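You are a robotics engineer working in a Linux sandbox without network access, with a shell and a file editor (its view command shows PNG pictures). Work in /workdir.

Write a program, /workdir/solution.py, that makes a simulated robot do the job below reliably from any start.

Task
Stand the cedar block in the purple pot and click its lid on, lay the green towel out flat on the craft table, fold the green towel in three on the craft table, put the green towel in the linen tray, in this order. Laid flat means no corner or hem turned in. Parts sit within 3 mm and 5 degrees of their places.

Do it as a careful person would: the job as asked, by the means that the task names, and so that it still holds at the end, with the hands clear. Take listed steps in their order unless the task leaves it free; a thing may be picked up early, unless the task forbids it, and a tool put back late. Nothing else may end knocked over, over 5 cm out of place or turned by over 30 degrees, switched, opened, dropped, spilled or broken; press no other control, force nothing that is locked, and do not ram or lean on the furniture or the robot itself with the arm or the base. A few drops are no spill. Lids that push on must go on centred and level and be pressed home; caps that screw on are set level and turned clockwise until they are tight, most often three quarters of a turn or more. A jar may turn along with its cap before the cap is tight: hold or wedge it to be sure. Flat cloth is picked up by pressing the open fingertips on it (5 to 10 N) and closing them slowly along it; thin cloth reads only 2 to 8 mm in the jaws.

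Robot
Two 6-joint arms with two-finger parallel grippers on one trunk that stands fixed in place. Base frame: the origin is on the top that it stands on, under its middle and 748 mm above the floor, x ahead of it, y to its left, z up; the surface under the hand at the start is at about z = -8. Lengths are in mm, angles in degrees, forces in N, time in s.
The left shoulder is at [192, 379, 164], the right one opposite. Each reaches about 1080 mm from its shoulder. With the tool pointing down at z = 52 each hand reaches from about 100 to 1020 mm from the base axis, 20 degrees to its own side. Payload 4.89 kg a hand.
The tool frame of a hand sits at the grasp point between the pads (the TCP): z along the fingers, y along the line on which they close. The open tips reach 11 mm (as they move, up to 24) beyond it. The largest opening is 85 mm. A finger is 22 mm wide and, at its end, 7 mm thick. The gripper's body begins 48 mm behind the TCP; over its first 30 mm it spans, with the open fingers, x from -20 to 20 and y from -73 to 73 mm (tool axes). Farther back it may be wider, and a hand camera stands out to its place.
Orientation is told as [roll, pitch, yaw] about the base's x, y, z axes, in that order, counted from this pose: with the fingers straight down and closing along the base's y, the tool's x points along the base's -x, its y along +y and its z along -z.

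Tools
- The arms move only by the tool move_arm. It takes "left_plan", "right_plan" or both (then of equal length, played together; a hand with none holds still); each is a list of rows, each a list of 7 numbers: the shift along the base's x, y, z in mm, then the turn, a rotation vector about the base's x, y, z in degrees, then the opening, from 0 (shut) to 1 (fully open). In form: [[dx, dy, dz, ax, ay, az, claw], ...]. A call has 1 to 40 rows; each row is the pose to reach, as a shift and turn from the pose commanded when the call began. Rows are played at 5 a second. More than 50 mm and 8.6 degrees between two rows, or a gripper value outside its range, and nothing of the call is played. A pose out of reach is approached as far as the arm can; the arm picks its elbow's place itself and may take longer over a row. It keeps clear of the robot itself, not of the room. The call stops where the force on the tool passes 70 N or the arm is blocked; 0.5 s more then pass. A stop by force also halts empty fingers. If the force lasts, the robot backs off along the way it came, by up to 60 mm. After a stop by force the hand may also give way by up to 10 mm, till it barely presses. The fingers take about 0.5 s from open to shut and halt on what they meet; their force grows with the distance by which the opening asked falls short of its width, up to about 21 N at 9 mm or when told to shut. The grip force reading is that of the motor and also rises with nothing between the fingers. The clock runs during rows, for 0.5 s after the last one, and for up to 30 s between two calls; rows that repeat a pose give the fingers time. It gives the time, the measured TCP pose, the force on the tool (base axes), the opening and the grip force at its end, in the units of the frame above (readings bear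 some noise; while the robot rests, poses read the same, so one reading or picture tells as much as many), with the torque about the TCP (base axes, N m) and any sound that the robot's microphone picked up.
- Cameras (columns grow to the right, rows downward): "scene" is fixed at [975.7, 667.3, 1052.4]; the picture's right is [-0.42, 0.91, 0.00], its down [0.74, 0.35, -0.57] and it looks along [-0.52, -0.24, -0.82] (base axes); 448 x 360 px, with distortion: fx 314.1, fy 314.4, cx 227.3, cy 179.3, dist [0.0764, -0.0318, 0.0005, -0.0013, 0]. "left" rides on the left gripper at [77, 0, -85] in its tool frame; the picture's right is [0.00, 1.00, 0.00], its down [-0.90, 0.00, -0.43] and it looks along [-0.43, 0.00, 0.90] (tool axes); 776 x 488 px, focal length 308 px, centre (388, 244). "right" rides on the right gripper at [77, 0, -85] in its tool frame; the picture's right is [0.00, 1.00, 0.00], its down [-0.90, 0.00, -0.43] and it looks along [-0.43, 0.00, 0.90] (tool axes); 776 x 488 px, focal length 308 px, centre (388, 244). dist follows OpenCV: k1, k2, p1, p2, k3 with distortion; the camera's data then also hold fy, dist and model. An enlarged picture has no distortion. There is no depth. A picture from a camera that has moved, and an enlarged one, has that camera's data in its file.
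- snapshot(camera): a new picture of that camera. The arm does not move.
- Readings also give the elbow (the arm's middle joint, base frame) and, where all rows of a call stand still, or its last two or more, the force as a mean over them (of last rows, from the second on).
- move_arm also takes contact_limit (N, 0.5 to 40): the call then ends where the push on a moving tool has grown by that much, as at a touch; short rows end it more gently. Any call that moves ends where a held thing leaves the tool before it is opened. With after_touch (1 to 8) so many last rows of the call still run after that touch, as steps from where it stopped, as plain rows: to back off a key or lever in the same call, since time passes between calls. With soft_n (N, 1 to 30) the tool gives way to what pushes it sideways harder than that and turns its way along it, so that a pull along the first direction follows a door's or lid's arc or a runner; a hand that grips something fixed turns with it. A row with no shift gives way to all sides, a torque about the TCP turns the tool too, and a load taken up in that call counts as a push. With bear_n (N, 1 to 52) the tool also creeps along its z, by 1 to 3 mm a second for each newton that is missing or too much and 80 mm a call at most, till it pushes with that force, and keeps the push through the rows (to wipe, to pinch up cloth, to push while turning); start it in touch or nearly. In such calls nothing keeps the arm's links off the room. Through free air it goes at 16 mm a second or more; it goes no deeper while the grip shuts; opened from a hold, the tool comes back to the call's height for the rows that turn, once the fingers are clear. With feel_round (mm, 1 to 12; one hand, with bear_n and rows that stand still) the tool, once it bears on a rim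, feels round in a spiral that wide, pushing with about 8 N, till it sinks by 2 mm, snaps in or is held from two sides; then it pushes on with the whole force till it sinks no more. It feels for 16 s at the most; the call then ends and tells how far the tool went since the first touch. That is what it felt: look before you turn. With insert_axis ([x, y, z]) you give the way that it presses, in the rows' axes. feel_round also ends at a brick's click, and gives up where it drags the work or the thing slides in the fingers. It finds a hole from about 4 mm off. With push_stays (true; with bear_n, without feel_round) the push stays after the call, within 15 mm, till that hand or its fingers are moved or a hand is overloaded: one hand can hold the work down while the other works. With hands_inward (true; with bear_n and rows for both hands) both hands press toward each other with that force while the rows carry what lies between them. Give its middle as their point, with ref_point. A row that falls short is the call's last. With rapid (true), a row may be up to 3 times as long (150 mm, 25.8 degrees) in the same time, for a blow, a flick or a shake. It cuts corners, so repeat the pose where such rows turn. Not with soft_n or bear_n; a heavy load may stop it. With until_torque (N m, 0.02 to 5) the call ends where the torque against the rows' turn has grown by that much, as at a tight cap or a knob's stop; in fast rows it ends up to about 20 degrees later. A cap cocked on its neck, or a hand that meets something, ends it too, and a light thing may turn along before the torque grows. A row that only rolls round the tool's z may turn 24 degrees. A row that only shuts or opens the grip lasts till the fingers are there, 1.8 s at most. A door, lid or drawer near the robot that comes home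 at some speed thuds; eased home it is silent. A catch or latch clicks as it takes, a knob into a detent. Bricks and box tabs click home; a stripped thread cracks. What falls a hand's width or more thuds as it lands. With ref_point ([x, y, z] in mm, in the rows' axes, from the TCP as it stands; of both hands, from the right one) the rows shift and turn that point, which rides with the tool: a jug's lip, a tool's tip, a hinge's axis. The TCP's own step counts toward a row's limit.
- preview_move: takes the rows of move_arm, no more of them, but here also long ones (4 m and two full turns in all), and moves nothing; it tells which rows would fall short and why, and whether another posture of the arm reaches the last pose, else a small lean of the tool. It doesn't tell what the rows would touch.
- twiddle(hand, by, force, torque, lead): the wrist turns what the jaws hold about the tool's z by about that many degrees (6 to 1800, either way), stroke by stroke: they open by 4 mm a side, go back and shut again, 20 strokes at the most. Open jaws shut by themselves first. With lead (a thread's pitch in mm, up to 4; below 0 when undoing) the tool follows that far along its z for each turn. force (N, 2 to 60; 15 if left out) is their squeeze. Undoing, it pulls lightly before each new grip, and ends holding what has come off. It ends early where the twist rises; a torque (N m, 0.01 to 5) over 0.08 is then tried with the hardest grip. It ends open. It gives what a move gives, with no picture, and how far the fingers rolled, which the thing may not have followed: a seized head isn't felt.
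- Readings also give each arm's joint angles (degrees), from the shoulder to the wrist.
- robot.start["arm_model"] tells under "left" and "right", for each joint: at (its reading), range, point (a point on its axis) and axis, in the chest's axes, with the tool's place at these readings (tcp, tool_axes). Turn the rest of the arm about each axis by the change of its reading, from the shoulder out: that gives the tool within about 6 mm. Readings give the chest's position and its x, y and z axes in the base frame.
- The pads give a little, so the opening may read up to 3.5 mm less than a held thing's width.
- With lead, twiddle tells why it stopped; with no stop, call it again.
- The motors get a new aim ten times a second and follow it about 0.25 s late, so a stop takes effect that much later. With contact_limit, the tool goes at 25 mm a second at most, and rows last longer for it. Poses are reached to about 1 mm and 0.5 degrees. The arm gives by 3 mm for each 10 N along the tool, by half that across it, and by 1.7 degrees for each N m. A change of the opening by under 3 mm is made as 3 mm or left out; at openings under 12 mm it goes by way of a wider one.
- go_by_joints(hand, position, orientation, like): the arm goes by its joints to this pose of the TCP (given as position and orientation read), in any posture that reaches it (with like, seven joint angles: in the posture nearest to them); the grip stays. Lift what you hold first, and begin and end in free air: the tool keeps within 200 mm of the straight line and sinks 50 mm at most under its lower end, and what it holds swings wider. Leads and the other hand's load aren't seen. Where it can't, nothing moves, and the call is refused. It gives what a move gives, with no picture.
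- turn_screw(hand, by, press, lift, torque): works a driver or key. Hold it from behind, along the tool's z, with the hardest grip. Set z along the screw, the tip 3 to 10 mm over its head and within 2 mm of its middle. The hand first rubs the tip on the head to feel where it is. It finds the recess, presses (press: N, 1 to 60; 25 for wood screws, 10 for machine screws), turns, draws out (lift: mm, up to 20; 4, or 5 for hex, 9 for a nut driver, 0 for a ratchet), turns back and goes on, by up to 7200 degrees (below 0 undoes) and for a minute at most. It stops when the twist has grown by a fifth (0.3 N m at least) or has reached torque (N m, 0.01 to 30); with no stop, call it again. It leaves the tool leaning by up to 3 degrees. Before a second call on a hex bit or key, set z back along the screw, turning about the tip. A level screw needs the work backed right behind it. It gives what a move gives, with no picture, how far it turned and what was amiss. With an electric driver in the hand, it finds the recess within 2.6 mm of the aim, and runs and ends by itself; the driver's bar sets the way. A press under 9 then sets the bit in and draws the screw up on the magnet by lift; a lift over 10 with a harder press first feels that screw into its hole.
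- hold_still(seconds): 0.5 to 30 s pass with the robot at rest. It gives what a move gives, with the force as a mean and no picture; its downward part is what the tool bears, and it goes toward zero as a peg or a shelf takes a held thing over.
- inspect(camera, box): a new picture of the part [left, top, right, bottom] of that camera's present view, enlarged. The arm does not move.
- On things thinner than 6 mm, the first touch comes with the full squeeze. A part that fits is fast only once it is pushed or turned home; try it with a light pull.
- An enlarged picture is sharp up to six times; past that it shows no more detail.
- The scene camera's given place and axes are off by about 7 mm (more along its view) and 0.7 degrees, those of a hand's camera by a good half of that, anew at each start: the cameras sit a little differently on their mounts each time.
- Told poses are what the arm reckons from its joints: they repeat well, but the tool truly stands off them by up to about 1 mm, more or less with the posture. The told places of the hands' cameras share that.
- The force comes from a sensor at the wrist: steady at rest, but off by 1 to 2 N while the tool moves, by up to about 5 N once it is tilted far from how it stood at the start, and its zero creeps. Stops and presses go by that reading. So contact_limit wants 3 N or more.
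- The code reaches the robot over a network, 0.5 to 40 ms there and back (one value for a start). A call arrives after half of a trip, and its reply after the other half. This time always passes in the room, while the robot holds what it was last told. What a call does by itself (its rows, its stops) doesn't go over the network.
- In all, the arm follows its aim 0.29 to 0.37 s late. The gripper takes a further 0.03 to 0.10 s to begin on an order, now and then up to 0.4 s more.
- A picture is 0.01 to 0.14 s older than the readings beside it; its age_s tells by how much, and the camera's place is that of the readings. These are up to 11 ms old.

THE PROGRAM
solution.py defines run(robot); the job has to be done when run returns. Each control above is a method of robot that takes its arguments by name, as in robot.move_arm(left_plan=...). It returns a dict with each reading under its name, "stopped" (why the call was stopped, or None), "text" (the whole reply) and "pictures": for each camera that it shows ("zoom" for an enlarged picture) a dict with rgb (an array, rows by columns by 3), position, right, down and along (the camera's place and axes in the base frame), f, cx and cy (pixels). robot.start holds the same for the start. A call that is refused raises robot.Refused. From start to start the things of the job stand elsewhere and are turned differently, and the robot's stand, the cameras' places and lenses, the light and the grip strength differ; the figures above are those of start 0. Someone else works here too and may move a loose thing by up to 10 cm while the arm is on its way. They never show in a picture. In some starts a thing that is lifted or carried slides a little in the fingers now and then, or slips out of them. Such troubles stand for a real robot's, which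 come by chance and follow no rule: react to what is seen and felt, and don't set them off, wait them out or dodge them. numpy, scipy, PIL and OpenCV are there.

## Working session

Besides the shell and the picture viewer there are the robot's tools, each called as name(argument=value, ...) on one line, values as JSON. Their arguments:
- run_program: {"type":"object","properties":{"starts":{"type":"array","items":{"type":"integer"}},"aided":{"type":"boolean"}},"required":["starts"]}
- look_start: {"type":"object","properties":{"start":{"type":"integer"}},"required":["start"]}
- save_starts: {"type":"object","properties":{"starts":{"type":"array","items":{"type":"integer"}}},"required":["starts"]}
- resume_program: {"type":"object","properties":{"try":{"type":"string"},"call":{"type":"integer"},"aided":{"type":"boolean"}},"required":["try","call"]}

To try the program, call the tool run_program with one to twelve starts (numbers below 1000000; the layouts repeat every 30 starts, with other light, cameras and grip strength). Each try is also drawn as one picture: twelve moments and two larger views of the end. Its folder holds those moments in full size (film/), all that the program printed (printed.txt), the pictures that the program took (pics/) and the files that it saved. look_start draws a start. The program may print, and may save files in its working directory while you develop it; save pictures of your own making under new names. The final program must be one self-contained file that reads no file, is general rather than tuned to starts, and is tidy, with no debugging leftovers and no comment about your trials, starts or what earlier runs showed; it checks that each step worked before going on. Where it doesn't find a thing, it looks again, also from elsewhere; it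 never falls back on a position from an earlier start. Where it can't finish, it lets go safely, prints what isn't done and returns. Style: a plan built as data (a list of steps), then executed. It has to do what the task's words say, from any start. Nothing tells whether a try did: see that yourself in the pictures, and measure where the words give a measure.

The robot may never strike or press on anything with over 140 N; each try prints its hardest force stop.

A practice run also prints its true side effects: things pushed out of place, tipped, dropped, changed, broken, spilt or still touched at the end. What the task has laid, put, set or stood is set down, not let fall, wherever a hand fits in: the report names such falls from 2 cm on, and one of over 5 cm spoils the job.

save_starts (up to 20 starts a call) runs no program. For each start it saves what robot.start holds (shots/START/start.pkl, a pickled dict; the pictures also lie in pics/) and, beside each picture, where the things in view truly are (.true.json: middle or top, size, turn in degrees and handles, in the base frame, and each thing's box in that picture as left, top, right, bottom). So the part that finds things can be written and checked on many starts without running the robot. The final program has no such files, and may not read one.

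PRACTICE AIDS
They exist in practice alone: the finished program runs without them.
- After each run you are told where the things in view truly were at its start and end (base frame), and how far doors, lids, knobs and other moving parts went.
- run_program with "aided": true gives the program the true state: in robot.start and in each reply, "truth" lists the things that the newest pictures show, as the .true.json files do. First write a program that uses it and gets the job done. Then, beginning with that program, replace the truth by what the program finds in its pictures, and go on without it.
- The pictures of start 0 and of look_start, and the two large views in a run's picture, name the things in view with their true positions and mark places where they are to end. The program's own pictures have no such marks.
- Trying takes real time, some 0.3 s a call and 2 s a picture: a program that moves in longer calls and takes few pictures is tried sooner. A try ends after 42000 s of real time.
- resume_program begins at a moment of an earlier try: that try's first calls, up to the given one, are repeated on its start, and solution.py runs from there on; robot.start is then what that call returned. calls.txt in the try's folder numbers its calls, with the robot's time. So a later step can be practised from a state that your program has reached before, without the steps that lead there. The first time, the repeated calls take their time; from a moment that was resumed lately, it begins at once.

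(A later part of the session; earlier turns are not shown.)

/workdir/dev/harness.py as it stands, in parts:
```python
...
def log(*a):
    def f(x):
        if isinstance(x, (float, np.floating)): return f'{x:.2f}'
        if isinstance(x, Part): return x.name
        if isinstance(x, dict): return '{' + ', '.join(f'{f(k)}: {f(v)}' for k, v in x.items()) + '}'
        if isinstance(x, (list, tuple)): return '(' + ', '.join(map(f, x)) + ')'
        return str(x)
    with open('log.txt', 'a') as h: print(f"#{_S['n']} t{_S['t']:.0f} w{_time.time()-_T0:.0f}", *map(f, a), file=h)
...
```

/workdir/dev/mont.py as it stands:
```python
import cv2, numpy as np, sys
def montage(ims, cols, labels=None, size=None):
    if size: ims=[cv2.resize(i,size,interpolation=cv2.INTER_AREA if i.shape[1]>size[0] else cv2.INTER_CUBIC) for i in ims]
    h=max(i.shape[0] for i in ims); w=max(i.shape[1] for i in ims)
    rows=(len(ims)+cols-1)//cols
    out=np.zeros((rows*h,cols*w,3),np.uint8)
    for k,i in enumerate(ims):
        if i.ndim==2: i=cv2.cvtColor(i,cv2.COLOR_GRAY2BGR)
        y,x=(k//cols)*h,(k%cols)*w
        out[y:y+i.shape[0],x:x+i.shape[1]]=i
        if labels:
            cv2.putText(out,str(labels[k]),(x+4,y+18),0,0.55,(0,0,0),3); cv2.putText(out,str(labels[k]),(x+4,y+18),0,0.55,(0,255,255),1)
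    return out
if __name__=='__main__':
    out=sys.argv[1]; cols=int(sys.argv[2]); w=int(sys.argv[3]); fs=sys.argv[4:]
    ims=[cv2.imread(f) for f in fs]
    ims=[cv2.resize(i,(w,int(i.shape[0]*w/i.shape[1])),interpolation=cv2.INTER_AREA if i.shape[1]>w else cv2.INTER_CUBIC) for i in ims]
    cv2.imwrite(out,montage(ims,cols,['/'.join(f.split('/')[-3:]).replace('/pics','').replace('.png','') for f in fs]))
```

```bash
cd /workdir && cat > dev/lg.sh <<'E'
# usage: lg.sh dir from-pattern [maxwidth]
sed -n "/$2/,\$p" $1/log.txt | sed -E 's/ t[0-9]+ w[0-9]+ +/ /; s/\.[0-9]*([], )])/\1/g; s/ +/ /g; s/\[ /[/g; s/, /,/g' | uniq -f1 | cut -c1-${3:-170}
E
cat > dev/pot.sh <<'E'
for d in runs/$1_*; do echo -n "${d: -3}: "; sed '/ lane /,$d' $d/log.txt | grep -E "TROUBLE|STOP|REACH|axes|HEARD|putting|moved moth|block off \[ ?-?[0-9]\.[0-9 ] +-?[0-9]\." | sed -E 's/^#[0-9]+ t[0-9]+ w[0-9]+ +//; s/axes cedar block/B/; s/axes lid/L/; s/block off//; s/moth guard //; s/ +/ /g' | uniq | cut -c1-130 | tr '\n' ';'; grep END $d/log.txt | sed -E 's/.*END//; s/ +/ /g; s/cedar |vented //g'; done
E
sh dev/pot.sh 017; for s in 130 151 152 158; do echo "== $s"; head -1 runs/017_start$s/log.txt; sed -n '/ state /,$p' runs/017_start$s/log.txt | sed -E 's/ t[0-9]+ w[0-9]+ +/ /; s/ +/ /g; s/, /,/g' | uniq -f1| cut -c1-190; done; tail -1 runs/017_start158/log.txt | cut -c1-20
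```

```text
130: B -85 16; [0.4 0.3 8. ]; [0.5 0.3 8. ];L -85 0;HEARD snap; {block: ([0. 0. 7.], 0), lid: ([ 0. 1. 17.], 0)}
151: B -85 0; [0.1 2.7 8. ];B -85 0; [ 0.3 -0.8 8. ]; [ 0.2 -0.8 8. ];L -85 0;HEARD snap; {block: ([ 0. -1. 6.], 1), lid: ([-1. 1. 17.], 0)}
152: B -45 0; [0. 0.6 8. ];L -45 24;L -45 0;moved pot [220. 321. 18.] [221. 323. 18.] 0;HEARD snap; {block: ([ 3. -5. 6.], 0), lid: ([ 0. 0. 18.], 0)}
158: B -85 0; [0.4 0.2 8. ]; [0.4 0.3 8. ];L -85 0;HEARD snap; {block: ([0. 1. 6.], 0), lid: ([ 0. 0. 18.], 0)}
== 130
#0 t0 w0 V {style: 2, lean: 20, iron: 25}
#106 state 332.16 0 (([343.6 20.5],106.56),([444.8 2. ],86.56),([495.9 286.2],93.42),([256.9 190.1],136.31))
#110 corner left [496.9 282.6] -128.64 95.74
#110 T ((288,101,-3),(323,28,-3),(442,1,15),(495,283,7)) 0.34 73.00
#113 pinch {left: (3.90,[473.1 251.5 -2.8])}
#119 corner right [203. 100.5] 32.56 99.41
#119 T ((433,88,-2),(203,99,1),(653,35,-3),(684,80,201)) 0.38 201.00
#120 REACH right hand out of reach,approached as far as the arm can: row 3 (row 3: the arm would meet the other arm; short by 11.0 mm and 6.0 degrees)
#120 TROUBLE lay_flat a pose was out of reach
#122 T ((433,88,-2),(203,99,1),(653,35,-3),(684,80,201)) 0.38 201.00
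#124 REACH right hand out of reach,approached as far as the arm can: row 1 (row 1: the arm would meet the other arm; short by 25.0 mm and 0.0 degrees)
#124 END {cedar block: ([0. 0. 7.],0),vented lid: ([ 0. 1. 17.],0)}
#124 T ((433,88,-2),(203,99,1),(653,35,-3),(684,80,201)) 0.38 201.00
== 151
#0 t0 w0 V {style: 0, lean: 20, iron: 25}
#100 state 312.25 0 (([ 300.9 -186.1],118.89),([ 349.4 -201. ],118.22),([505.5 43.8],75.80),([268.4 -38.4],134.90))
#104 corner left [502.5 44.6] -157.29 82.18
#104 T ((299,-121,2),(334,-194,2),(333,-149,73),(502,46,29)) 0.22 82.00
#107 pinch {left: (13.90,[467.1 29.3 2.7])}
#110 STOP stopped in row 5 (left hand): the held thing left the tool; the commanded pose is now the measured one
#110 TROUBLE lay_flat what was held slipped from the fingers
#112 T ((297,-59,14),(168,-154,2),(246,-249,6),(287,-223,25)) 0.20 70.00
#114 END {cedar block: ([ 0. -1. 6.],1),vented lid: ([-1. 1. 17.],0)}
#114 T ((297,-59,14),(168,-154,2),(246,-249,5),(287,-223,26)) 0.20 70.00
== 152
#0 t0 w0 V {style: 1, lean: 20, iron: 25}
#116 state 378.57 0 (([161.1 -71.1],99.93),([237.8 -80. ],132.92),([329.6 196.2],69.52))
#120 corner left [334.1 194.6] -114.03 74.58
#120 T ((156,5,2),(194,-70,2),(210,-65,21),(327,194,35)) 0.26 68.00
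#123 pinch {left: (7.60,[318.7 158.6 5. ])}
#129 corner right [218. 10.5] 22.18 101.76
#129 T ((414,-15,2),(217,9,5),(482,27,13),(674,-3,200)) 0.40 200.00
#132 pinch {right: (6.10,[252.5 25.3 1.4])}
#134 stretch True 568.16
#142 corner right [ 625.2 -116.6] 108.22 94.47
#142 T ((349,-64,5),(221,111,8),(625,-118,2),(732,93,55)) 0.56 55.00
#145 pinch {right: (4.00,[615.4 -82.2 2.1])}
#148 stretch True 252.70
#150 laid 246.70
#151 T ((218,177,2),(172,-115,2),(616,-125,17),(623,121,31)) 0.89 31.00
#157 T ((218,177,2),(172,-115,2),(628,-133,4),(660,133,2)) 0.93 18.00
#157 flaw [267.2 300.9 461.9 469.2 527.1 562.6] 15.02 0.89
#157 state 56.00 1 (([ 158. -114.],86.92),([ 627. -130.],103.00),([662.6 134.8],86.47),([203.2 183.5],97.17))
#160 moved moth guard pot [221. 323. 18.] [216. 289. 18.] 0
#160 moved cedar block [221. 324. 24.] [216. 289. 24.] 0
#160 moved vented lid [221. 323. 35.] [216. 289. 36.] 0
#160 moved little grey board [210. 312. 5.] [204. 274. 5.] 0
#160 pinch {left: (10.40,[211.4 147.9 7. ]),right: (7.20,[176.5 -81. 3.7])}
#161 moved moth guard pot [216. 289. 18.] [214. 287. 44.] 13
#161 moved cedar block [216. 289. 24.] [214. 289. 50.] 13
#161 moved vented lid [216. 289. 36.] [214. 291. 61.] 13
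#161 moved little grey board [204. 274. 5.] [202. 269. 34.] 13
#162 moved moth guard pot [214. 287. 44.] [234. 338. 18.] 0
#162 moved cedar block [214. 289. 50.] [237. 333. 24.] 0
#162 moved vented lid [214. 291. 61.] [234. 338. 36.] 0
#162 TROUBLE lay_flat the towel slipped from the fingers
#164 T ((537,-114,277),(500,-119,529),(454,-81,104),(611,-131,2)) 0.13 548.00
#166 END {cedar block: ([ 3. -5. 6.],0),vented lid: ([ 0. 0. 18.],0)}
#166 T ((503,-132,6),(464,-117,73),(384,-139,8),(609,-100,4)) 0.20 80.00
== 158
#0 t0 w0 V {style: 2, lean: 20, iron: 25}
#90 state 332.88 1 (([289.7 -21.7],121.23),([332.7 -54. ],114.35),([425.2 -98. ],83.39),([555. 158.],94.95),([293.5 134.2],132.18))
#94 corner left [557.8 157.9] -148.70 95.37
#94 T ((302,38,-3),(323,-43,-3),(424,-93,23),(554,159,9)) 0.34 67.00
#97 pinch {left: (4.40,[525. 136.9 -3. ])}
#103 corner right [197.7 -54.4] 45.32 110.40
#103 T ((433,-56,-3),(200,-38,-3),(648,-17,-3),(675,-37,195)) 0.44 195.00
#106 pinch {right: (4.40,[224.7 -27.2 -2.9])}
#108 stretch True 566.56
#115 corner right [ 579.9 -160.2] 99.43 99.00
#115 T ((334,-121,2),(196,92,-2),(580,-162,-3),(733,58,50)) 0.60 50.00
#118 pinch {right: (3.30,[ 575.6 -125.1 -2.7])}
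#121 stretch True 258.90
#123 laid 252.90
#124 T ((169,94,-3),(174,-202,-3),(651,-166,15),(651,89,25)) 1.00 25.00
#130 T ((169,94,-3),(174,-202,-3),(667,-183,-1),(662,102,5)) 1.00 5.00
#130 flaw [284. 292.3 495.8 492. 570.1 573.4] 8.01 0.97
#130 state 16.01 2 (([ 176.9 -197.8],99.83),([ 668.6 -183.7],97.87),([666.7 100.3],94.13),([171. 94.4],97.29))
#133 pinch {left: (4.40,[206.5 80.8 -3.1]),right: (4.80,[ 210.9 -182.5 -2.9])}
#137 laid 265.38
#138 T ((202,106,5),(201,-188,5),(665,-191,-3),(655,102,5)) 0.95 21.00
#144 T ((170,105,-3),(170,-187,-3),(665,-191,-3),(655,102,5)) 0.99 5.00
#144 flaw [291.7 287.6 485.3 490.8 572.9 562.1] 7.98 0.96
#144 state 21.02 2 (([ 173.7 -184. ],99.95),([ 664.5 -191. ],96.48),([658.4 100.6],96.09),([173.1 103.6],93.25))
#147 pinch {left: (4.00,[625. 85.1 -2.3]),right: (4.40,[ 630.4 -177.3 -2.9])}
#151 laid 264.41
#152 T ((206,112,-3),(205,-185,-3),(634,-185,1),(641,96,24)) 0.93 24.00
#158 T ((206,112,-3),(206,-186,-3),(662,-185,-3),(663,103,8)) 0.97 8.00
#158 flaw [289.1 297.4 475.1 469.6 556.7 555.2] 5.40 0.94
#158 END {cedar block: ([0. 1. 6.],0),vented lid: ([ 0. 0. 18.],0)}
#158 T ((206,112,-3),(206,-186,-3),(662,-185,-3),(663,103,8)) 0.97 8.00
#158 t306 w635    T 
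```

```bash
cd /workdir && ls runs/017_start158/pics/*.png | tail -11 | xargs -n1 basename | tr '\n' ' '; python3 dev/mont.py view/a.png 4 480 $(ls runs/017_start158/pics/*.png | tail -n 11) $(ls runs/017_start152/pics/*.png | tail -n 7 | head -5)
```

```text
104_right.png 109_right.png 113_left.png 125_right.png 140_right.png 151_left.png 158_right.png 168_left.png 175_right.png 184_left.png 191_right.png 
```

View /workdir/view/a.png

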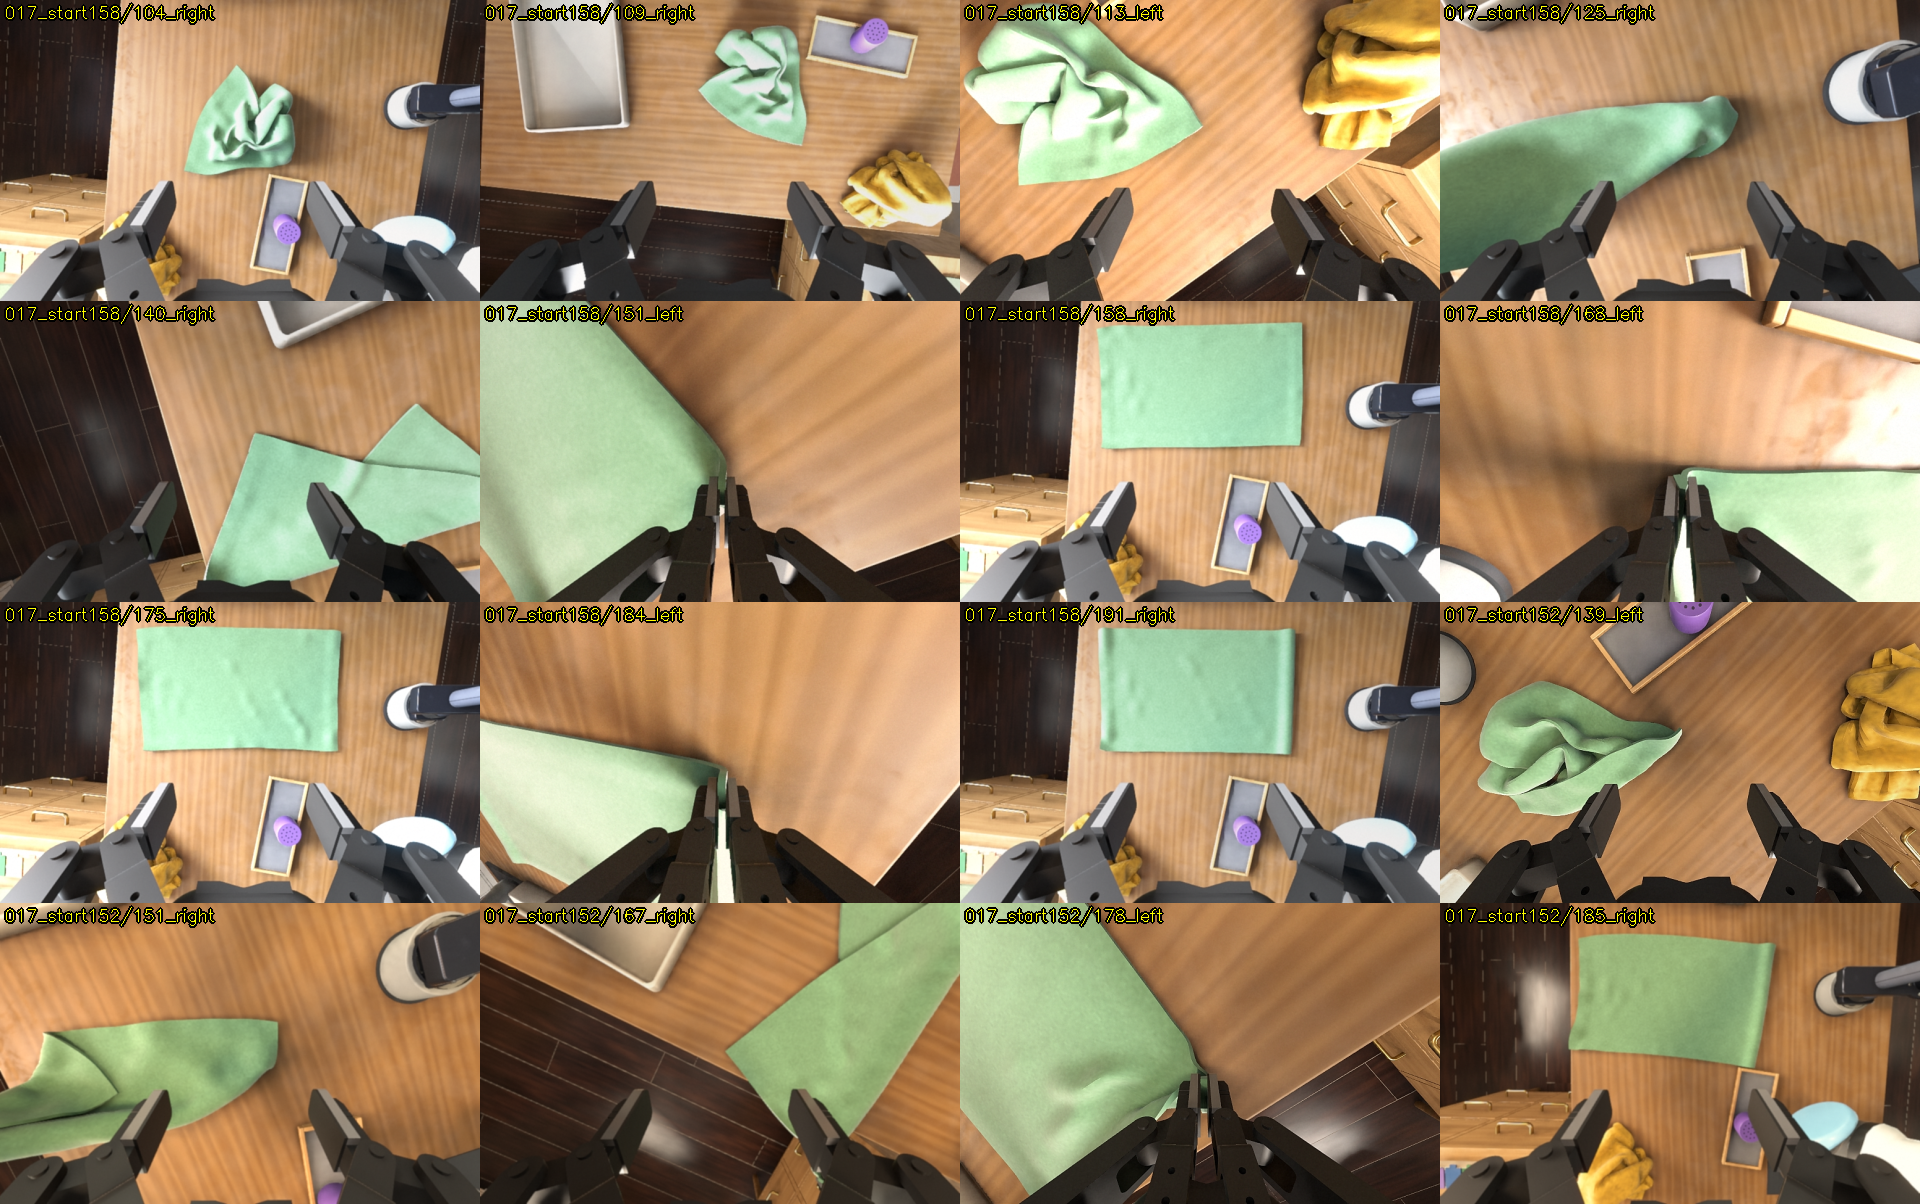

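```bash
cd /workdir && ls . src dev && wc -l src/* && cat src/s1_core.py src/s4_arms.py
```

```text
.:
dev
pics
runs
shots
solution.py
src
start0
view

dev:
base.py
build.sh
harness.py
last.sh
lg.sh
lib.py
mont.py
p1.py
p2.py
p3.py
p4.py
p5.py
p6.py
p7.py
p8.py
pot.sh
t1.py
t2.py
t3.py
t4.py
x.py

src:
s1_core.py
s2_parts.py
s3_cloth.py
s4_arms.py
s5_scene.py
s6_pot.py
s7_towel.py
s9_plan.py
  196 src/s1_core.py
  204 src/s2_parts.py
  130 src/s3_cloth.py
  153 src/s4_arms.py
   80 src/s5_scene.py
  245 src/s6_pot.py
  262 src/s7_towel.py
   13 src/s9_plan.py
 1283 total
"""Pots the cedar block, clicks the lid on, then flattens, folds and stows the towel.

Lengths are in mm, angles in degrees, forces in N, places in the robot's base frame.
"""
import math
from collections import namedtuple
from functools import cached_property

import cv2
import numpy as np
from scipy.optimize import least_squares
from scipy.spatial.transform import Rotation

HANDS = ('left', 'right')
OTHER = {'left': 'right', 'right': 'left'}
SIDE = {'left': 1, 'right': -1}
FINGERS_DOWN = np.diag([-1.0, 1.0, -1.0])
UP = np.array([0.0, 0.0, 1.0])
FULL_OPENING = 85.0
TIP_REACH = 24.0            # the shut fingertips stand this far beyond the TCP
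FINGER_HALF_WIDTH = 11.0
CAMERA_IN_TOOL = np.array([77.0, 0.0, -85.0])
CAMERA_SLANT = 25.5
FINGER_SHADOW = np.array([(0, 190), (85, 190), (85, 32), (185, 32), (245, 110), (400, 130), (400, 260), (0, 260)])
WOOD_COLOUR = np.array([170, 124, 86], np.float32)


class Trouble(Exception):
    """A step did not come off; the plan may try it again."""


class Slipped(Trouble):
    """What a hand held has left its fingers."""


# ---------------------------------------------------------------- geometry

def unit(v):
    v = np.asarray(v, float)
    return v / max(np.linalg.norm(v), 1e-9)


def gap(a, b):
    """Distance between two points as seen from above."""
    return float(np.linalg.norm(np.asarray(a, float)[:2] - np.asarray(b, float)[:2]))


def bearing(v):
    return math.degrees(math.atan2(v[1], v[0]))


def heading(angle):
    return np.array([math.cos(math.radians(angle)), math.sin(math.radians(angle))])


def left_of(v):
    return np.array([-v[1], v[0]])


def nearest(angle, reference, period=360):
    """The angle, shifted by whole periods, that lies closest to the reference."""
    return (angle - reference + period / 2) % period - period / 2 + reference


def at(xy, z):
    return np.array([xy[0], xy[1], z], float)


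def tool_axes(yaw, *leans):
    """Fingers down at this yaw; each lean (direction, angle) tips the tool's top that way."""
    axes = Rotation.from_euler('z', yaw, degrees=True).as_matrix() @ FINGERS_DOWN
    for toward, angle in leans:
        axes = Rotation.from_rotvec(angle * at(left_of(unit(toward[:2])), 0), degrees=True).as_matrix() @ axes
    return axes


def turn_between(old, new):
    return Rotation.from_matrix(new @ old.T).as_rotvec(degrees=True)


class Box(namedtuple('Box', 'centre along length width')):
    """A rectangle on the table."""

    @classmethod
    def around(cls, points):
        """The smallest rectangle that holds the points; its long way points away from the robot."""
        centre, sides, angle = cv2.minAreaRect(np.float32(points))
        return cls(np.array(centre), heading(nearest(angle + 90 * (sides[1] > sides[0]), 0, 180)), max(sides), min(sides))

    @property
    def across(self):
        return left_of(self.along)

    def place(self, ahead, leftward=0.0):
        return self.centre + np.multiply.outer(ahead, self.along) + np.multiply.outer(leftward, self.across)

    def local(self, points):
        return (np.asarray(points)[..., :2] - self.centre) @ np.column_stack([self.along, self.across])

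    def holds(self, points, margin=0.0):
        return np.all(np.abs(self.local(points)) < np.array([self.length, self.width]) / 2 + margin, axis=-1)

    def corners(self):
        return self.place(np.array([1, 1, -1, -1]) * self.length / 2, np.array([-1, 1, 1, -1]) * self.width / 2)

    def rim(self):
        corners = self.corners()
        return np.vstack([np.linspace(a, b, 20, endpoint=False) for a, b in zip(corners, np.roll(corners, 1, 0))])


Pose = namedtuple('Pose', 'tcp axes opening', defaults=(None, None, None))


def tips_at(point, axes, opening=None):
    """The pose with the middle of the shut fingertips over a point and their lowest edge at its height."""
    return Pose(point + UP * FINGER_HALF_WIDTH * abs(axes[2, 0]) - TIP_REACH * axes[:, 2], axes, opening)


def camera_at(point, yaw, slant=CAMERA_SLANT):
    """The pose that puts a hand's camera at a point; at the full slant it looks straight down."""
    axes = tool_axes(yaw, (heading(yaw), slant))
    return Pose(point - axes @ CAMERA_IN_TOOL, axes, FULL_OPENING)


# ---------------------------------------------------------------- pictures

def balanced(rgb):
    """The picture with brightness and colour cast evened out, going by the table's wood."""
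    rgb = np.asarray(rgb, np.float32)
    sample = rgb[:int(0.6 * len(rgb)):4, ::4].reshape(-1, 3)
    red, green, blue = sample.T
    wood = sample[(red > 1.1 * green) & (green > 1.12 * blue) & (green < 2.2 * blue) & (red > 70)]
    return rgb * (WOOD_COLOUR / np.median(wood, 0)) if len(wood) > 0.05 * len(sample) else rgb


class View:
    """A picture with its camera, set right by the error found for that camera's mount."""

    def __init__(self, picture, mount):
        told = np.column_stack([picture[name] for name in ('right', 'down', 'along')])
        self.picture = picture
        self.origin = np.asarray(picture['position']) + told @ mount[:3]
        self.axes = told @ Rotation.from_rotvec(mount[3:], degrees=True).as_matrix()
        self.focal = picture['f']
        self.centre = np.array([picture['cx'], picture['cy']]) - 0.5

    @cached_property
    def rgb(self):
        return balanced(self.picture['rgb'])

    def pixel(self, points):
        local = (np.asarray(points, float) - self.origin) @ self.axes
        return self.centre + self.focal * local[..., :2] / np.maximum(local[..., 2:], 1.0)

    def on_level(self, pixels, z):
        flat = (np.asarray(pixels, float) - self.centre) / self.focal
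        rays = np.concatenate([flat, np.ones_like(flat[..., :1])], -1) @ self.axes.T
        return self.origin + rays * (z - self.origin[2]) / rays[..., 2:]

    def from_above(self, grid, z, layer=None):
        """The picture, or a layer of its size, as laid on a level plane; zero where it does not reach."""
        pixels = np.clip(self.pixel(grid.points(z)), -9, 9999).astype(np.float32)
        source = self.rgb if layer is None else np.asarray(layer, np.float32)
        return cv2.remap(source, pixels[..., 0], pixels[..., 1], cv2.INTER_LINEAR)

    def visible(self, grid, z):
        """The cells of a level plane that the picture shows past the wide open fingers."""
        clear = np.ones(self.rgb.shape[:2], np.uint8)
        for side in (1, -1):
            cv2.fillPoly(clear, [np.int32(FINGER_SHADOW * (side, 1) + self.centre)], 0)
        return self.from_above(grid, z, clear) > 0.99


class Grid:
    """A level raster: rows run along x, columns along y."""

    def __init__(self, low, high, cell):
        self.low = np.asarray(low, float)[:2]
        self.cell = cell
        self.shape = tuple(np.round((np.asarray(high, float)[:2] - self.low) / cell).astype(int) + 1)

    def points(self, z):
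        rows, columns = np.indices(self.shape)
        return np.dstack([self.low[0] + rows * self.cell, self.low[1] + columns * self.cell, np.full(self.shape, z)])

    def place(self, column_row):
        return self.low + self.cell * np.asarray(column_row, float)[..., ::-1]

    def cell_of(self, points):
        return np.round((np.asarray(points, float)[..., :2] - self.low) / self.cell).astype(np.int32)[..., ::-1]

    def read(self, layer, points):
        columns, rows = np.moveaxis(self.cell_of(points), -1, 0)
        return layer[np.clip(rows, 0, self.shape[0] - 1), np.clip(columns, 0, self.shape[1] - 1)]


# ---------------------------------------------------------------- moving the arms

class Arms:
    """Moves the hands through poses in the base frame and keeps the latest readings."""

    WRIST_OFFSET = 127.0
    WRIST_LINK = 100.0
    WRIST_TO_TCP = 242.0
    ARM_LENGTH = 795.0
    ROWS_PER_CALL = 40

    def __init__(self, robot):
        self.robot = robot
        self.reading = robot.start
        self.base = {hand: np.array(robot.start['arm_model'][hand]['point'][0][:2]) for hand in HANDS}
        self.asked = {hand: min(self.opening(hand), FULL_OPENING) for hand in HANDS}
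        self.mount = {hand: np.zeros(6) for hand in HANDS}
        self.sounds = []

    def tcp(self, hand):
        return np.array(self.reading[hand + '_position'], float)

    def axes(self, hand):
        return Rotation.from_euler('xyz', self.reading[hand + '_orientation'], degrees=True).as_matrix() @ FINGERS_DOWN

    def tips(self, hand):
        return self.tcp(hand) + TIP_REACH * self.axes(hand)[:, 2]

    def opening(self, hand):
        return self.reading[hand + '_opening']

    def force(self, hand):
        return np.array(self.reading[hand + '_contact_force'], float)

    def easy_yaw(self, hand, point):
        """The yaw at which the wrist stands in the middle of its range over this point."""
        out = np.asarray(point)[:2] - self.base[hand]
        return bearing(out) + SIDE[hand] * math.degrees(math.asin(min(1, self.WRIST_OFFSET / np.linalg.norm(out))))

    def yaw_and_tilt(self, hand, tcp, axes):
        """An orientation as a yaw within the wrist's range, followed by a tilt (a rotation vector)."""
        back = -axes[:, 2]
        tilt = unit(np.cross(UP, back)) * math.degrees(math.acos(min(1.0, back[2])))
        upright = Rotation.from_rotvec(-tilt, degrees=True).as_matrix() @ axes
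        easy = self.easy_yaw(hand, tcp - self.WRIST_TO_TCP * axes[:, 2])
        return nearest(bearing(-upright[:, 0]), easy), tilt

    def reaching(self, hand, tips, axes, opening=None):
        """The pose for these fingertips, leaned toward the arm's foot as far as its length calls for."""
        shoulder = at(self.base[hand], self.reading['chest position'][2])
        for lean in range(0, 60, 3):
            pose = tips_at(tips, tool_axes(0, (shoulder - tips, lean)) @ FINGERS_DOWN @ axes, opening)
            wrist = pose.tcp - self.WRIST_TO_TCP * pose.axes[:, 2]
            normal = at(heading(self.easy_yaw(hand, wrist) + 90), 0)
            arm = wrist + self.WRIST_LINK * unit(np.cross(normal, pose.axes[:, 2])) - shoulder
            if np.linalg.norm(np.cross(arm, normal)) < self.ARM_LENGTH:
                break
        return pose

    def _track(self, ways, step, turn):
        """Poses from the present ones through the ways, never farther apart than step and turn."""
        def numbers(hand, pose):
            yaw, tilt = self.yaw_and_tilt(hand, pose.tcp, pose.axes)
            return np.array([*pose.tcp, *tilt[:2], yaw, pose.opening], float)

        def pose_of(v):
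            return Pose(v[:3], Rotation.from_rotvec(at(v[3:5], 0), degrees=True).as_matrix() @ tool_axes(v[5]), v[6])

        hands = [hand for hand in HANDS if any(hand in way for way in ways)]
        now = {hand: Pose(self.tcp(hand), self.axes(hand), self.asked[hand]) for hand in hands}
        track = []
        for way in ways:
            goal = {hand: Pose(*(old if new is None else new for old, new in zip(now[hand], way.get(hand, Pose()))))
                    for hand in hands}
            spans = {hand: (numbers(hand, now[hand]), numbers(hand, goal[hand])) for hand in hands}
            count = math.ceil(max(max(np.linalg.norm(b[:3] - a[:3]) / step,
                                      (np.linalg.norm(b[3:5] - a[3:5]) + abs(b[5] - a[5])) / turn, 1)
                                  for a, b in spans.values()))
            track += [{hand: pose_of(a + (b - a) * i / count) for hand, (a, b) in spans.items()}
                      for i in range(1, count + 1)]
            now = goal
        return track

    def _plans(self, track):
        return {hand + '_plan': [[*map(float, poses[hand].tcp - self.tcp(hand)),
                                  *map(float, turn_between(self.axes(hand), poses[hand].axes)),
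                                  float(np.clip(poses[hand].opening / FULL_OPENING, 0, 1))] for poses in track]
                for hand in track[0]}

    def can_reach(self, *ways):
        try:
            reply = self.robot.preview_move(**self._plans(self._track(ways, 250.0, 45.0)))
        except self.robot.Refused:
            return False
        return 'every row is in reach' in reply['text']

    def move(self, *ways, step=45.0, turn=7.5, rest=0, **options):
        """Goes through the ways, each a {hand: Pose}. Tells whether a touch that was asked for ended it."""
        track = self._track(ways, step, turn)
        track += track[-1:] * rest
        for first in range(0, len(track), self.ROWS_PER_CALL):
            piece = track[first:first + self.ROWS_PER_CALL]
            try:
                self.reading = self.robot.move_arm(**self._plans(piece), **options)
            except self.robot.Refused as refusal:
                raise Trouble(f'a move was refused: {refusal}') from refusal
            self.asked.update({hand: pose.opening for hand, pose in piece[-1].items()})
            if self.reading.get('heard'):
                self.sounds.append(str(self.reading['heard']))
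            why = self.reading['stopped']
            if why and 'left the tool' in why:
                raise Slipped('what was held slipped from the fingers')
            if why and 'contact_limit' in options:
                return True
            if why:
                raise Trouble(why)
            short = max(np.linalg.norm(self.tcp(hand) - pose.tcp) for hand, pose in piece[-1].items())
            if 'out of reach' in self.reading['text'] and short > 5:
                raise Trouble('a pose was out of reach')
        return False

    def sink(self, hand, pose, spare=0.0):
        """Goes gently down to a pose and gives the height left at a touch. An early touch is felt twice."""
        left = math.inf
        for _ in range(4):
            touched = self.move({hand: pose}, step=2.5, contact_limit=4)
            before, left = left, self.tcp(hand)[2] - pose.tcp[2]
            if not touched or left < spare or before - left < 1:
                break
        return left

    def raised(self, hand, point, height):
        """A point lifted to a height at least; near the end of the arm's reach it is also drawn in."""
        rise = max(0.0, height - point[2])
        out = point[:2] - self.base[hand]
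        return at(point[:2] - unit(out) * np.clip(np.linalg.norm(out) - 840, 0, 0.4 * rise), point[2] + rise)

    def route(self, goals, height):
        """Ways that lead up to a safe height of the TCP, across and down to the goals."""
        return ({hand: Pose(self.raised(hand, self.tcp(hand), height)) for hand in goals},
                {hand: pose._replace(tcp=self.raised(hand, pose.tcp, height)) for hand, pose in goals.items()},
                goals)

    def shift(self, hand, by, opening=None, **options):
        return self.move({hand: Pose(self.tcp(hand) + by, None, opening)}, **options)

    def set_opening(self, hand, opening):
        self.move({hand: Pose(opening=opening)}, rest=1)

    def look(self, hand):
        return View(self.robot.snapshot(camera=hand)['pictures'][hand], self.mount[hand])
```

```bash
cd /workdir && cat src/s3_cloth.py src/s5_scene.py
```

```text
# ---------------------------------------------------------------- finding the towel, the tray and the table

TOWEL_LENGTH, TOWEL_WIDTH = 500.0, 300.0
TRAY_LENGTH, TRAY_WIDTH, TRAY_HEIGHT, TRAY_WALL = 366.0, 236.0, 35.0, 6.0
Corner = namedtuple('Corner', 'place inward angle index')


def towel_mask(view, grid, z):
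    """Green cloth, with the glints on it that the camera has burnt out."""
    red, green, blue = log_colours(view.from_above(grid, z), 1.2 / grid.cell)
    cloth = opened((green - red > -0.04) & (2 * green - red - blue > 0.19) & (green > blue), 2 / grid.cell)
    burnt = (view.from_above(grid, z, view.picture['rgb'][..., 1]) > 215) & (green - red > -0.13) & (red - blue < 0.3)
    for patch in outlines(burnt & ~cloth.astype(bool)):
        if cv2.contourArea(patch) * grid.cell ** 2 < 5000:
            glint = filled(patch, grid.shape)
            if cloth[(grown(glint, 3) > glint)].mean() > 0.3:
                cloth |= glint
    return cloth


class Outline:
    """The towel's silhouette from above."""

    SPACING = 2.0

    def __init__(self, points):
        points = points if cv2.contourArea(np.float32(points), oriented=True) > 0 else points[::-1]
        points = sum(np.roll(points, shift, 0) for shift in (-1, 0, 1)) / 3
        run = np.concatenate([[0], np.cumsum(np.linalg.norm(np.diff(points, axis=0), axis=1))])
        self.points = np.column_stack([np.interp(np.arange(0, run[-1], self.SPACING), run, p) for p in points.T])
        moments = cv2.moments(np.float32(self.points[:, None]))
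        self.area = moments['m00']
        self.centre = np.array([moments['m10'], moments['m01']]) / self.area
        self.box = Box.around(self.points)

    @cached_property
    def corners(self):
        """The convex corners, anticlockwise."""
        span = int(36 / self.SPACING)
        ahead, behind = (np.roll(self.points, shift, 0) - self.points for shift in (-span, span))
        start = np.degrees(np.arctan2(ahead[:, 1], ahead[:, 0]))
        angle = (np.degrees(np.arctan2(behind[:, 1], behind[:, 0])) - start) % 360
        sharpest = np.min([np.roll(angle, shift) for shift in range(-span, span + 1)], axis=0)
        return [Corner(self.points[i], heading(start[i] + angle[i] / 2), angle[i], i)
                for i in np.flatnonzero((angle == sharpest) & (angle < 145))]

    def bulge(self, first, second):
        """How far the outline strays from the straight line between two of its corners."""
        stretch = np.roll(self.points, -first.index, 0)[:(second.index - first.index) % len(self.points) + 1]
        return float(np.abs((stretch - first.place) @ left_of(unit(second.place - first.place))).max())

    def ends(self):
        """Pairs of square corners that span one of the towel's short hems."""
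        square = [corner for corner in self.corners if abs(corner.angle - 92) < 20]
        return [(a, b) for a, b in zip(square, square[1:] + square[:1])
                if -22 < gap(a.place, b.place) - TOWEL_WIDTH < 14 and self.bulge(a, b) < 28]

    def quad(self):
        """The outline's four outermost points, toward the corners of its box."""
        local = self.box.local(self.points)
        return np.array([self.points[np.argmax(local @ way)] for way in ((1, -1), (1, 1), (-1, 1), (-1, -1))])

    def flaw(self):
        """By how much the silhouette misses the whole flat towel: in a side, a diagonal or a dent."""
        quad = self.quad()
        spans = np.linalg.norm(quad[[0, 2, 1, 3, 0, 1]] - quad[[1, 3, 2, 0, 2, 3]], axis=1)
        whole = np.repeat([TOWEL_WIDTH, TOWEL_LENGTH, math.hypot(TOWEL_WIDTH, TOWEL_LENGTH)], 2)
        dent = max(abs(cv2.pointPolygonTest(np.float32(quad), tuple(map(float, p)), True)) for p in self.points[::3])
        log('flaw', spans, dent, self.area / TOWEL_WIDTH / TOWEL_LENGTH)
        return max((whole - spans).max(), dent)


def find_towel(views, grid, z):
    """The towel's outline from one or more views, and whether they show all of it."""
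    seen = np.zeros(grid.shape, bool)
    cloth = np.zeros(grid.shape, bool)
    for view in views:
        fresh = view.visible(grid, z) & ~seen
        cloth |= fresh & towel_mask(view, grid, z).astype(bool)
        seen |= fresh
    contours = outlines(closed(cloth, 4 / grid.cell))
    if not contours or cv2.contourArea(contours[0]) * grid.cell ** 2 < 3000:
        return None, False
    outline = Outline(grid.place(contours[0][:, 0]))
    return outline, not grid.read(grown(~seen, 4 / grid.cell), outline.points).any()


def is_pale(image):
    red, green, blue = log_colours(image, 1)
    return (blue > 4.75) & (red - blue < 0.4) & (np.abs(red + blue - 2 * green) < 0.15)


def find_tray(image, grid, on_table):
    """The tray's rim, fitted near the largest pale thing in an image laid at that rim's height."""
    contours = outlines(opened(closed(is_pale(image) & on_table, 8 / grid.cell), 3 / grid.cell))
    if not contours:
        return None
    rough = Box.around(grid.place(contours[0][:, 0]))
    blue = log_colours(image, 0.8)[2]
    centres = rough.place(*np.mgrid[-70:71:2, -40:41:2].reshape(2, -1))
    best, tray = 0.15, None
    for angle in bearing(rough.along) + np.arange(-10, 11):
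        inner, outer = (Box(np.zeros(2), heading(angle), TRAY_LENGTH + more, TRAY_WIDTH + more).rim() for more in (-8, 8))
        step = np.clip(grid.read(blue, centres[:, None] + inner) - grid.read(blue, centres[:, None] + outer), -0.1, 0.8)
        contrast = step.mean(1)
        if contrast.max() > best:
            best, tray = contrast.max(), Box(centres[contrast.argmax()], heading(angle), TRAY_LENGTH, TRAY_WIDTH)
    return tray


def find_table(image, seen, grid):
    """The table's top, from its far edge and its two sides. Its near end is where the raster begins."""
    red, green, blue = log_colours(image, 1)
    wood = opened(is_wood(image, 1) & (red + blue - 2 * green < 0.1) & (red > 4.4) & seen, 3)
    rim = grid.place(np.vstack(outlines(wood)[:2])[:, 0])
    rim = rim[~grid.read(grown(~seen, 4), rim).astype(bool)]

    def commonest(values):
        counts = np.convolve(np.bincount(np.int32(values - values.min())), np.ones(5), 'full')[2:-2]
        return counts.max(), values.min() + counts.argmax()

    far = rim[rim[:, 0] > 500]
    if len(far) < 50:
        raise Trouble("the table's far edge was not seen")
    along = heading(max(np.arange(-25, 25, 0.5), key=lambda angle: commonest(far @ heading(angle))[0]))
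    depth = commonest(far @ along)[1]
    right, left = np.percentile(rim[rim @ along < depth - 10] @ left_of(along), (2, 98))
    return Box(along * depth / 2 + left_of(along) * (left + right) / 2, along, depth, left - right)


# ---------------------------------------------------------------- the work place

TABLE_GRID = Grid((60, -800), (860, 800), 2.0)
SURVEY_CAMERAS = {'left': (420, 240, 505), 'right': (420, -300, 505)}
PARKED = {'left': (480, 330, 540), 'right': (480, -400, 400)}
SAFE_HEIGHT = 170.0
NEAREST_WORK = 135.0        # the hands meet the robot's mast if they work closer in than this


class Bench:
    """What is known of the table and of the things on it."""

    def __init__(self, arms):
        self.arms = arms
        self.table = 0.0
        self.views = {}
        self.top = self.tray = self.bare = self.free = None

    def on_table(self, place):
        return bool(self.top.holds(place, 10))

    def park(self, hand):
        pose = Pose(np.array(PARKED[hand], float), tool_axes(0))
        self.arms.move(*self.arms.route({hand: pose}, SAFE_HEIGHT))

    def survey(self):
        poses = {hand: camera_at(np.array(SURVEY_CAMERAS[hand], float), 0, 22) for hand in HANDS}
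        self.arms.move(*self.arms.route(poses, 300), rest=1)
        self.views = {hand: self.arms.look(hand) for hand in HANDS}
        self.draw_map()

    def mosaic(self, z):
        left, right = (self.views[hand] for hand in HANDS)
        by_left, by_right = left.visible(TABLE_GRID, z), right.visible(TABLE_GRID, z)
        use_left = by_left & (~by_right | (TABLE_GRID.points(z)[..., 1] > 0))
        image = np.where(use_left[..., None], left.from_above(TABLE_GRID, z), right.from_above(TABLE_GRID, z))
        return image, by_left | by_right

    def draw_map(self):
        """Notes the table, the tray, and how far each spot is from anything (bare) or anything but the towel (free)."""
        grid = TABLE_GRID
        image, seen = self.mosaic(self.table)
        self.top = self.top or find_table(image, seen, grid)
        inside = self.top.holds(grid.points(0))
        self.tray = find_tray(self.mosaic(self.table + TRAY_HEIGHT)[0], grid, inside) or self.tray
        wood = is_wood(image, 1)
        if self.tray:
            wood &= ~self.tray.holds(grid.points(0))
            seen |= self.tray.holds(grid.points(0))
        cloth = grown(np.any([towel_mask(view, grid, self.table) for view in self.views.values()], axis=0), 4)
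        cloth = cv2.fillPoly(cloth, outlines(cloth), 1).astype(bool)
        self.bare, self.free = (cv2.distanceTransform(1 - opened(taken, 2), cv2.DIST_L2, 5) * grid.cell
                                for taken in (~wood | ~inside, seen & inside & ~wood & ~cloth))

    def lane(self):
        """The roomiest place for the flat towel, lengthwise away from the robot."""
        def merit(box):
            corners = box.corners()
            room = TABLE_GRID.read(self.free, np.vstack([box.rim(), box._replace(width=100.0).rim()])).min()
            to_edge = self.top.length / 2 - self.top.local(corners)[:, 0].max()
            to_robot = corners[:, 0].min() - NEAREST_WORK
            return min(room, 70) + min(to_edge - 12, to_robot, 60) - 1.5 * abs(bearing(box.along)) - 0.03 * abs(box.centre[1])

        return max((Box(np.array([x, y], float), heading(angle), TOWEL_LENGTH, TOWEL_WIDTH)
                    for x in range(370, 490, 8) for y in range(-220, 221, 10) for angle in range(-16, 17, 4)), key=merit)

    def feel_table(self):
        """Finds the table's height by touching a bare spot of it."""
        arms = self.arms
        self.survey()
        away = np.linalg.norm(TABLE_GRID.points(0)[..., :2] - (450, -50), axis=2)
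        spot = TABLE_GRID.place(cv2.minMaxLoc(np.minimum(self.bare, 90) - 0.15 * away)[3])
        self.park('left')
        arms.move(*arms.route({'right': tips_at(at(spot, 25), tool_axes(0), 0)}, SAFE_HEIGHT))
        if arms.sink('right', tips_at(at(spot, -40), tool_axes(0))) < 2:
            raise Trouble('the table was not felt')
        self.table = arms.tips('right')[2]
        arms.shift('right', 60 * UP)
```

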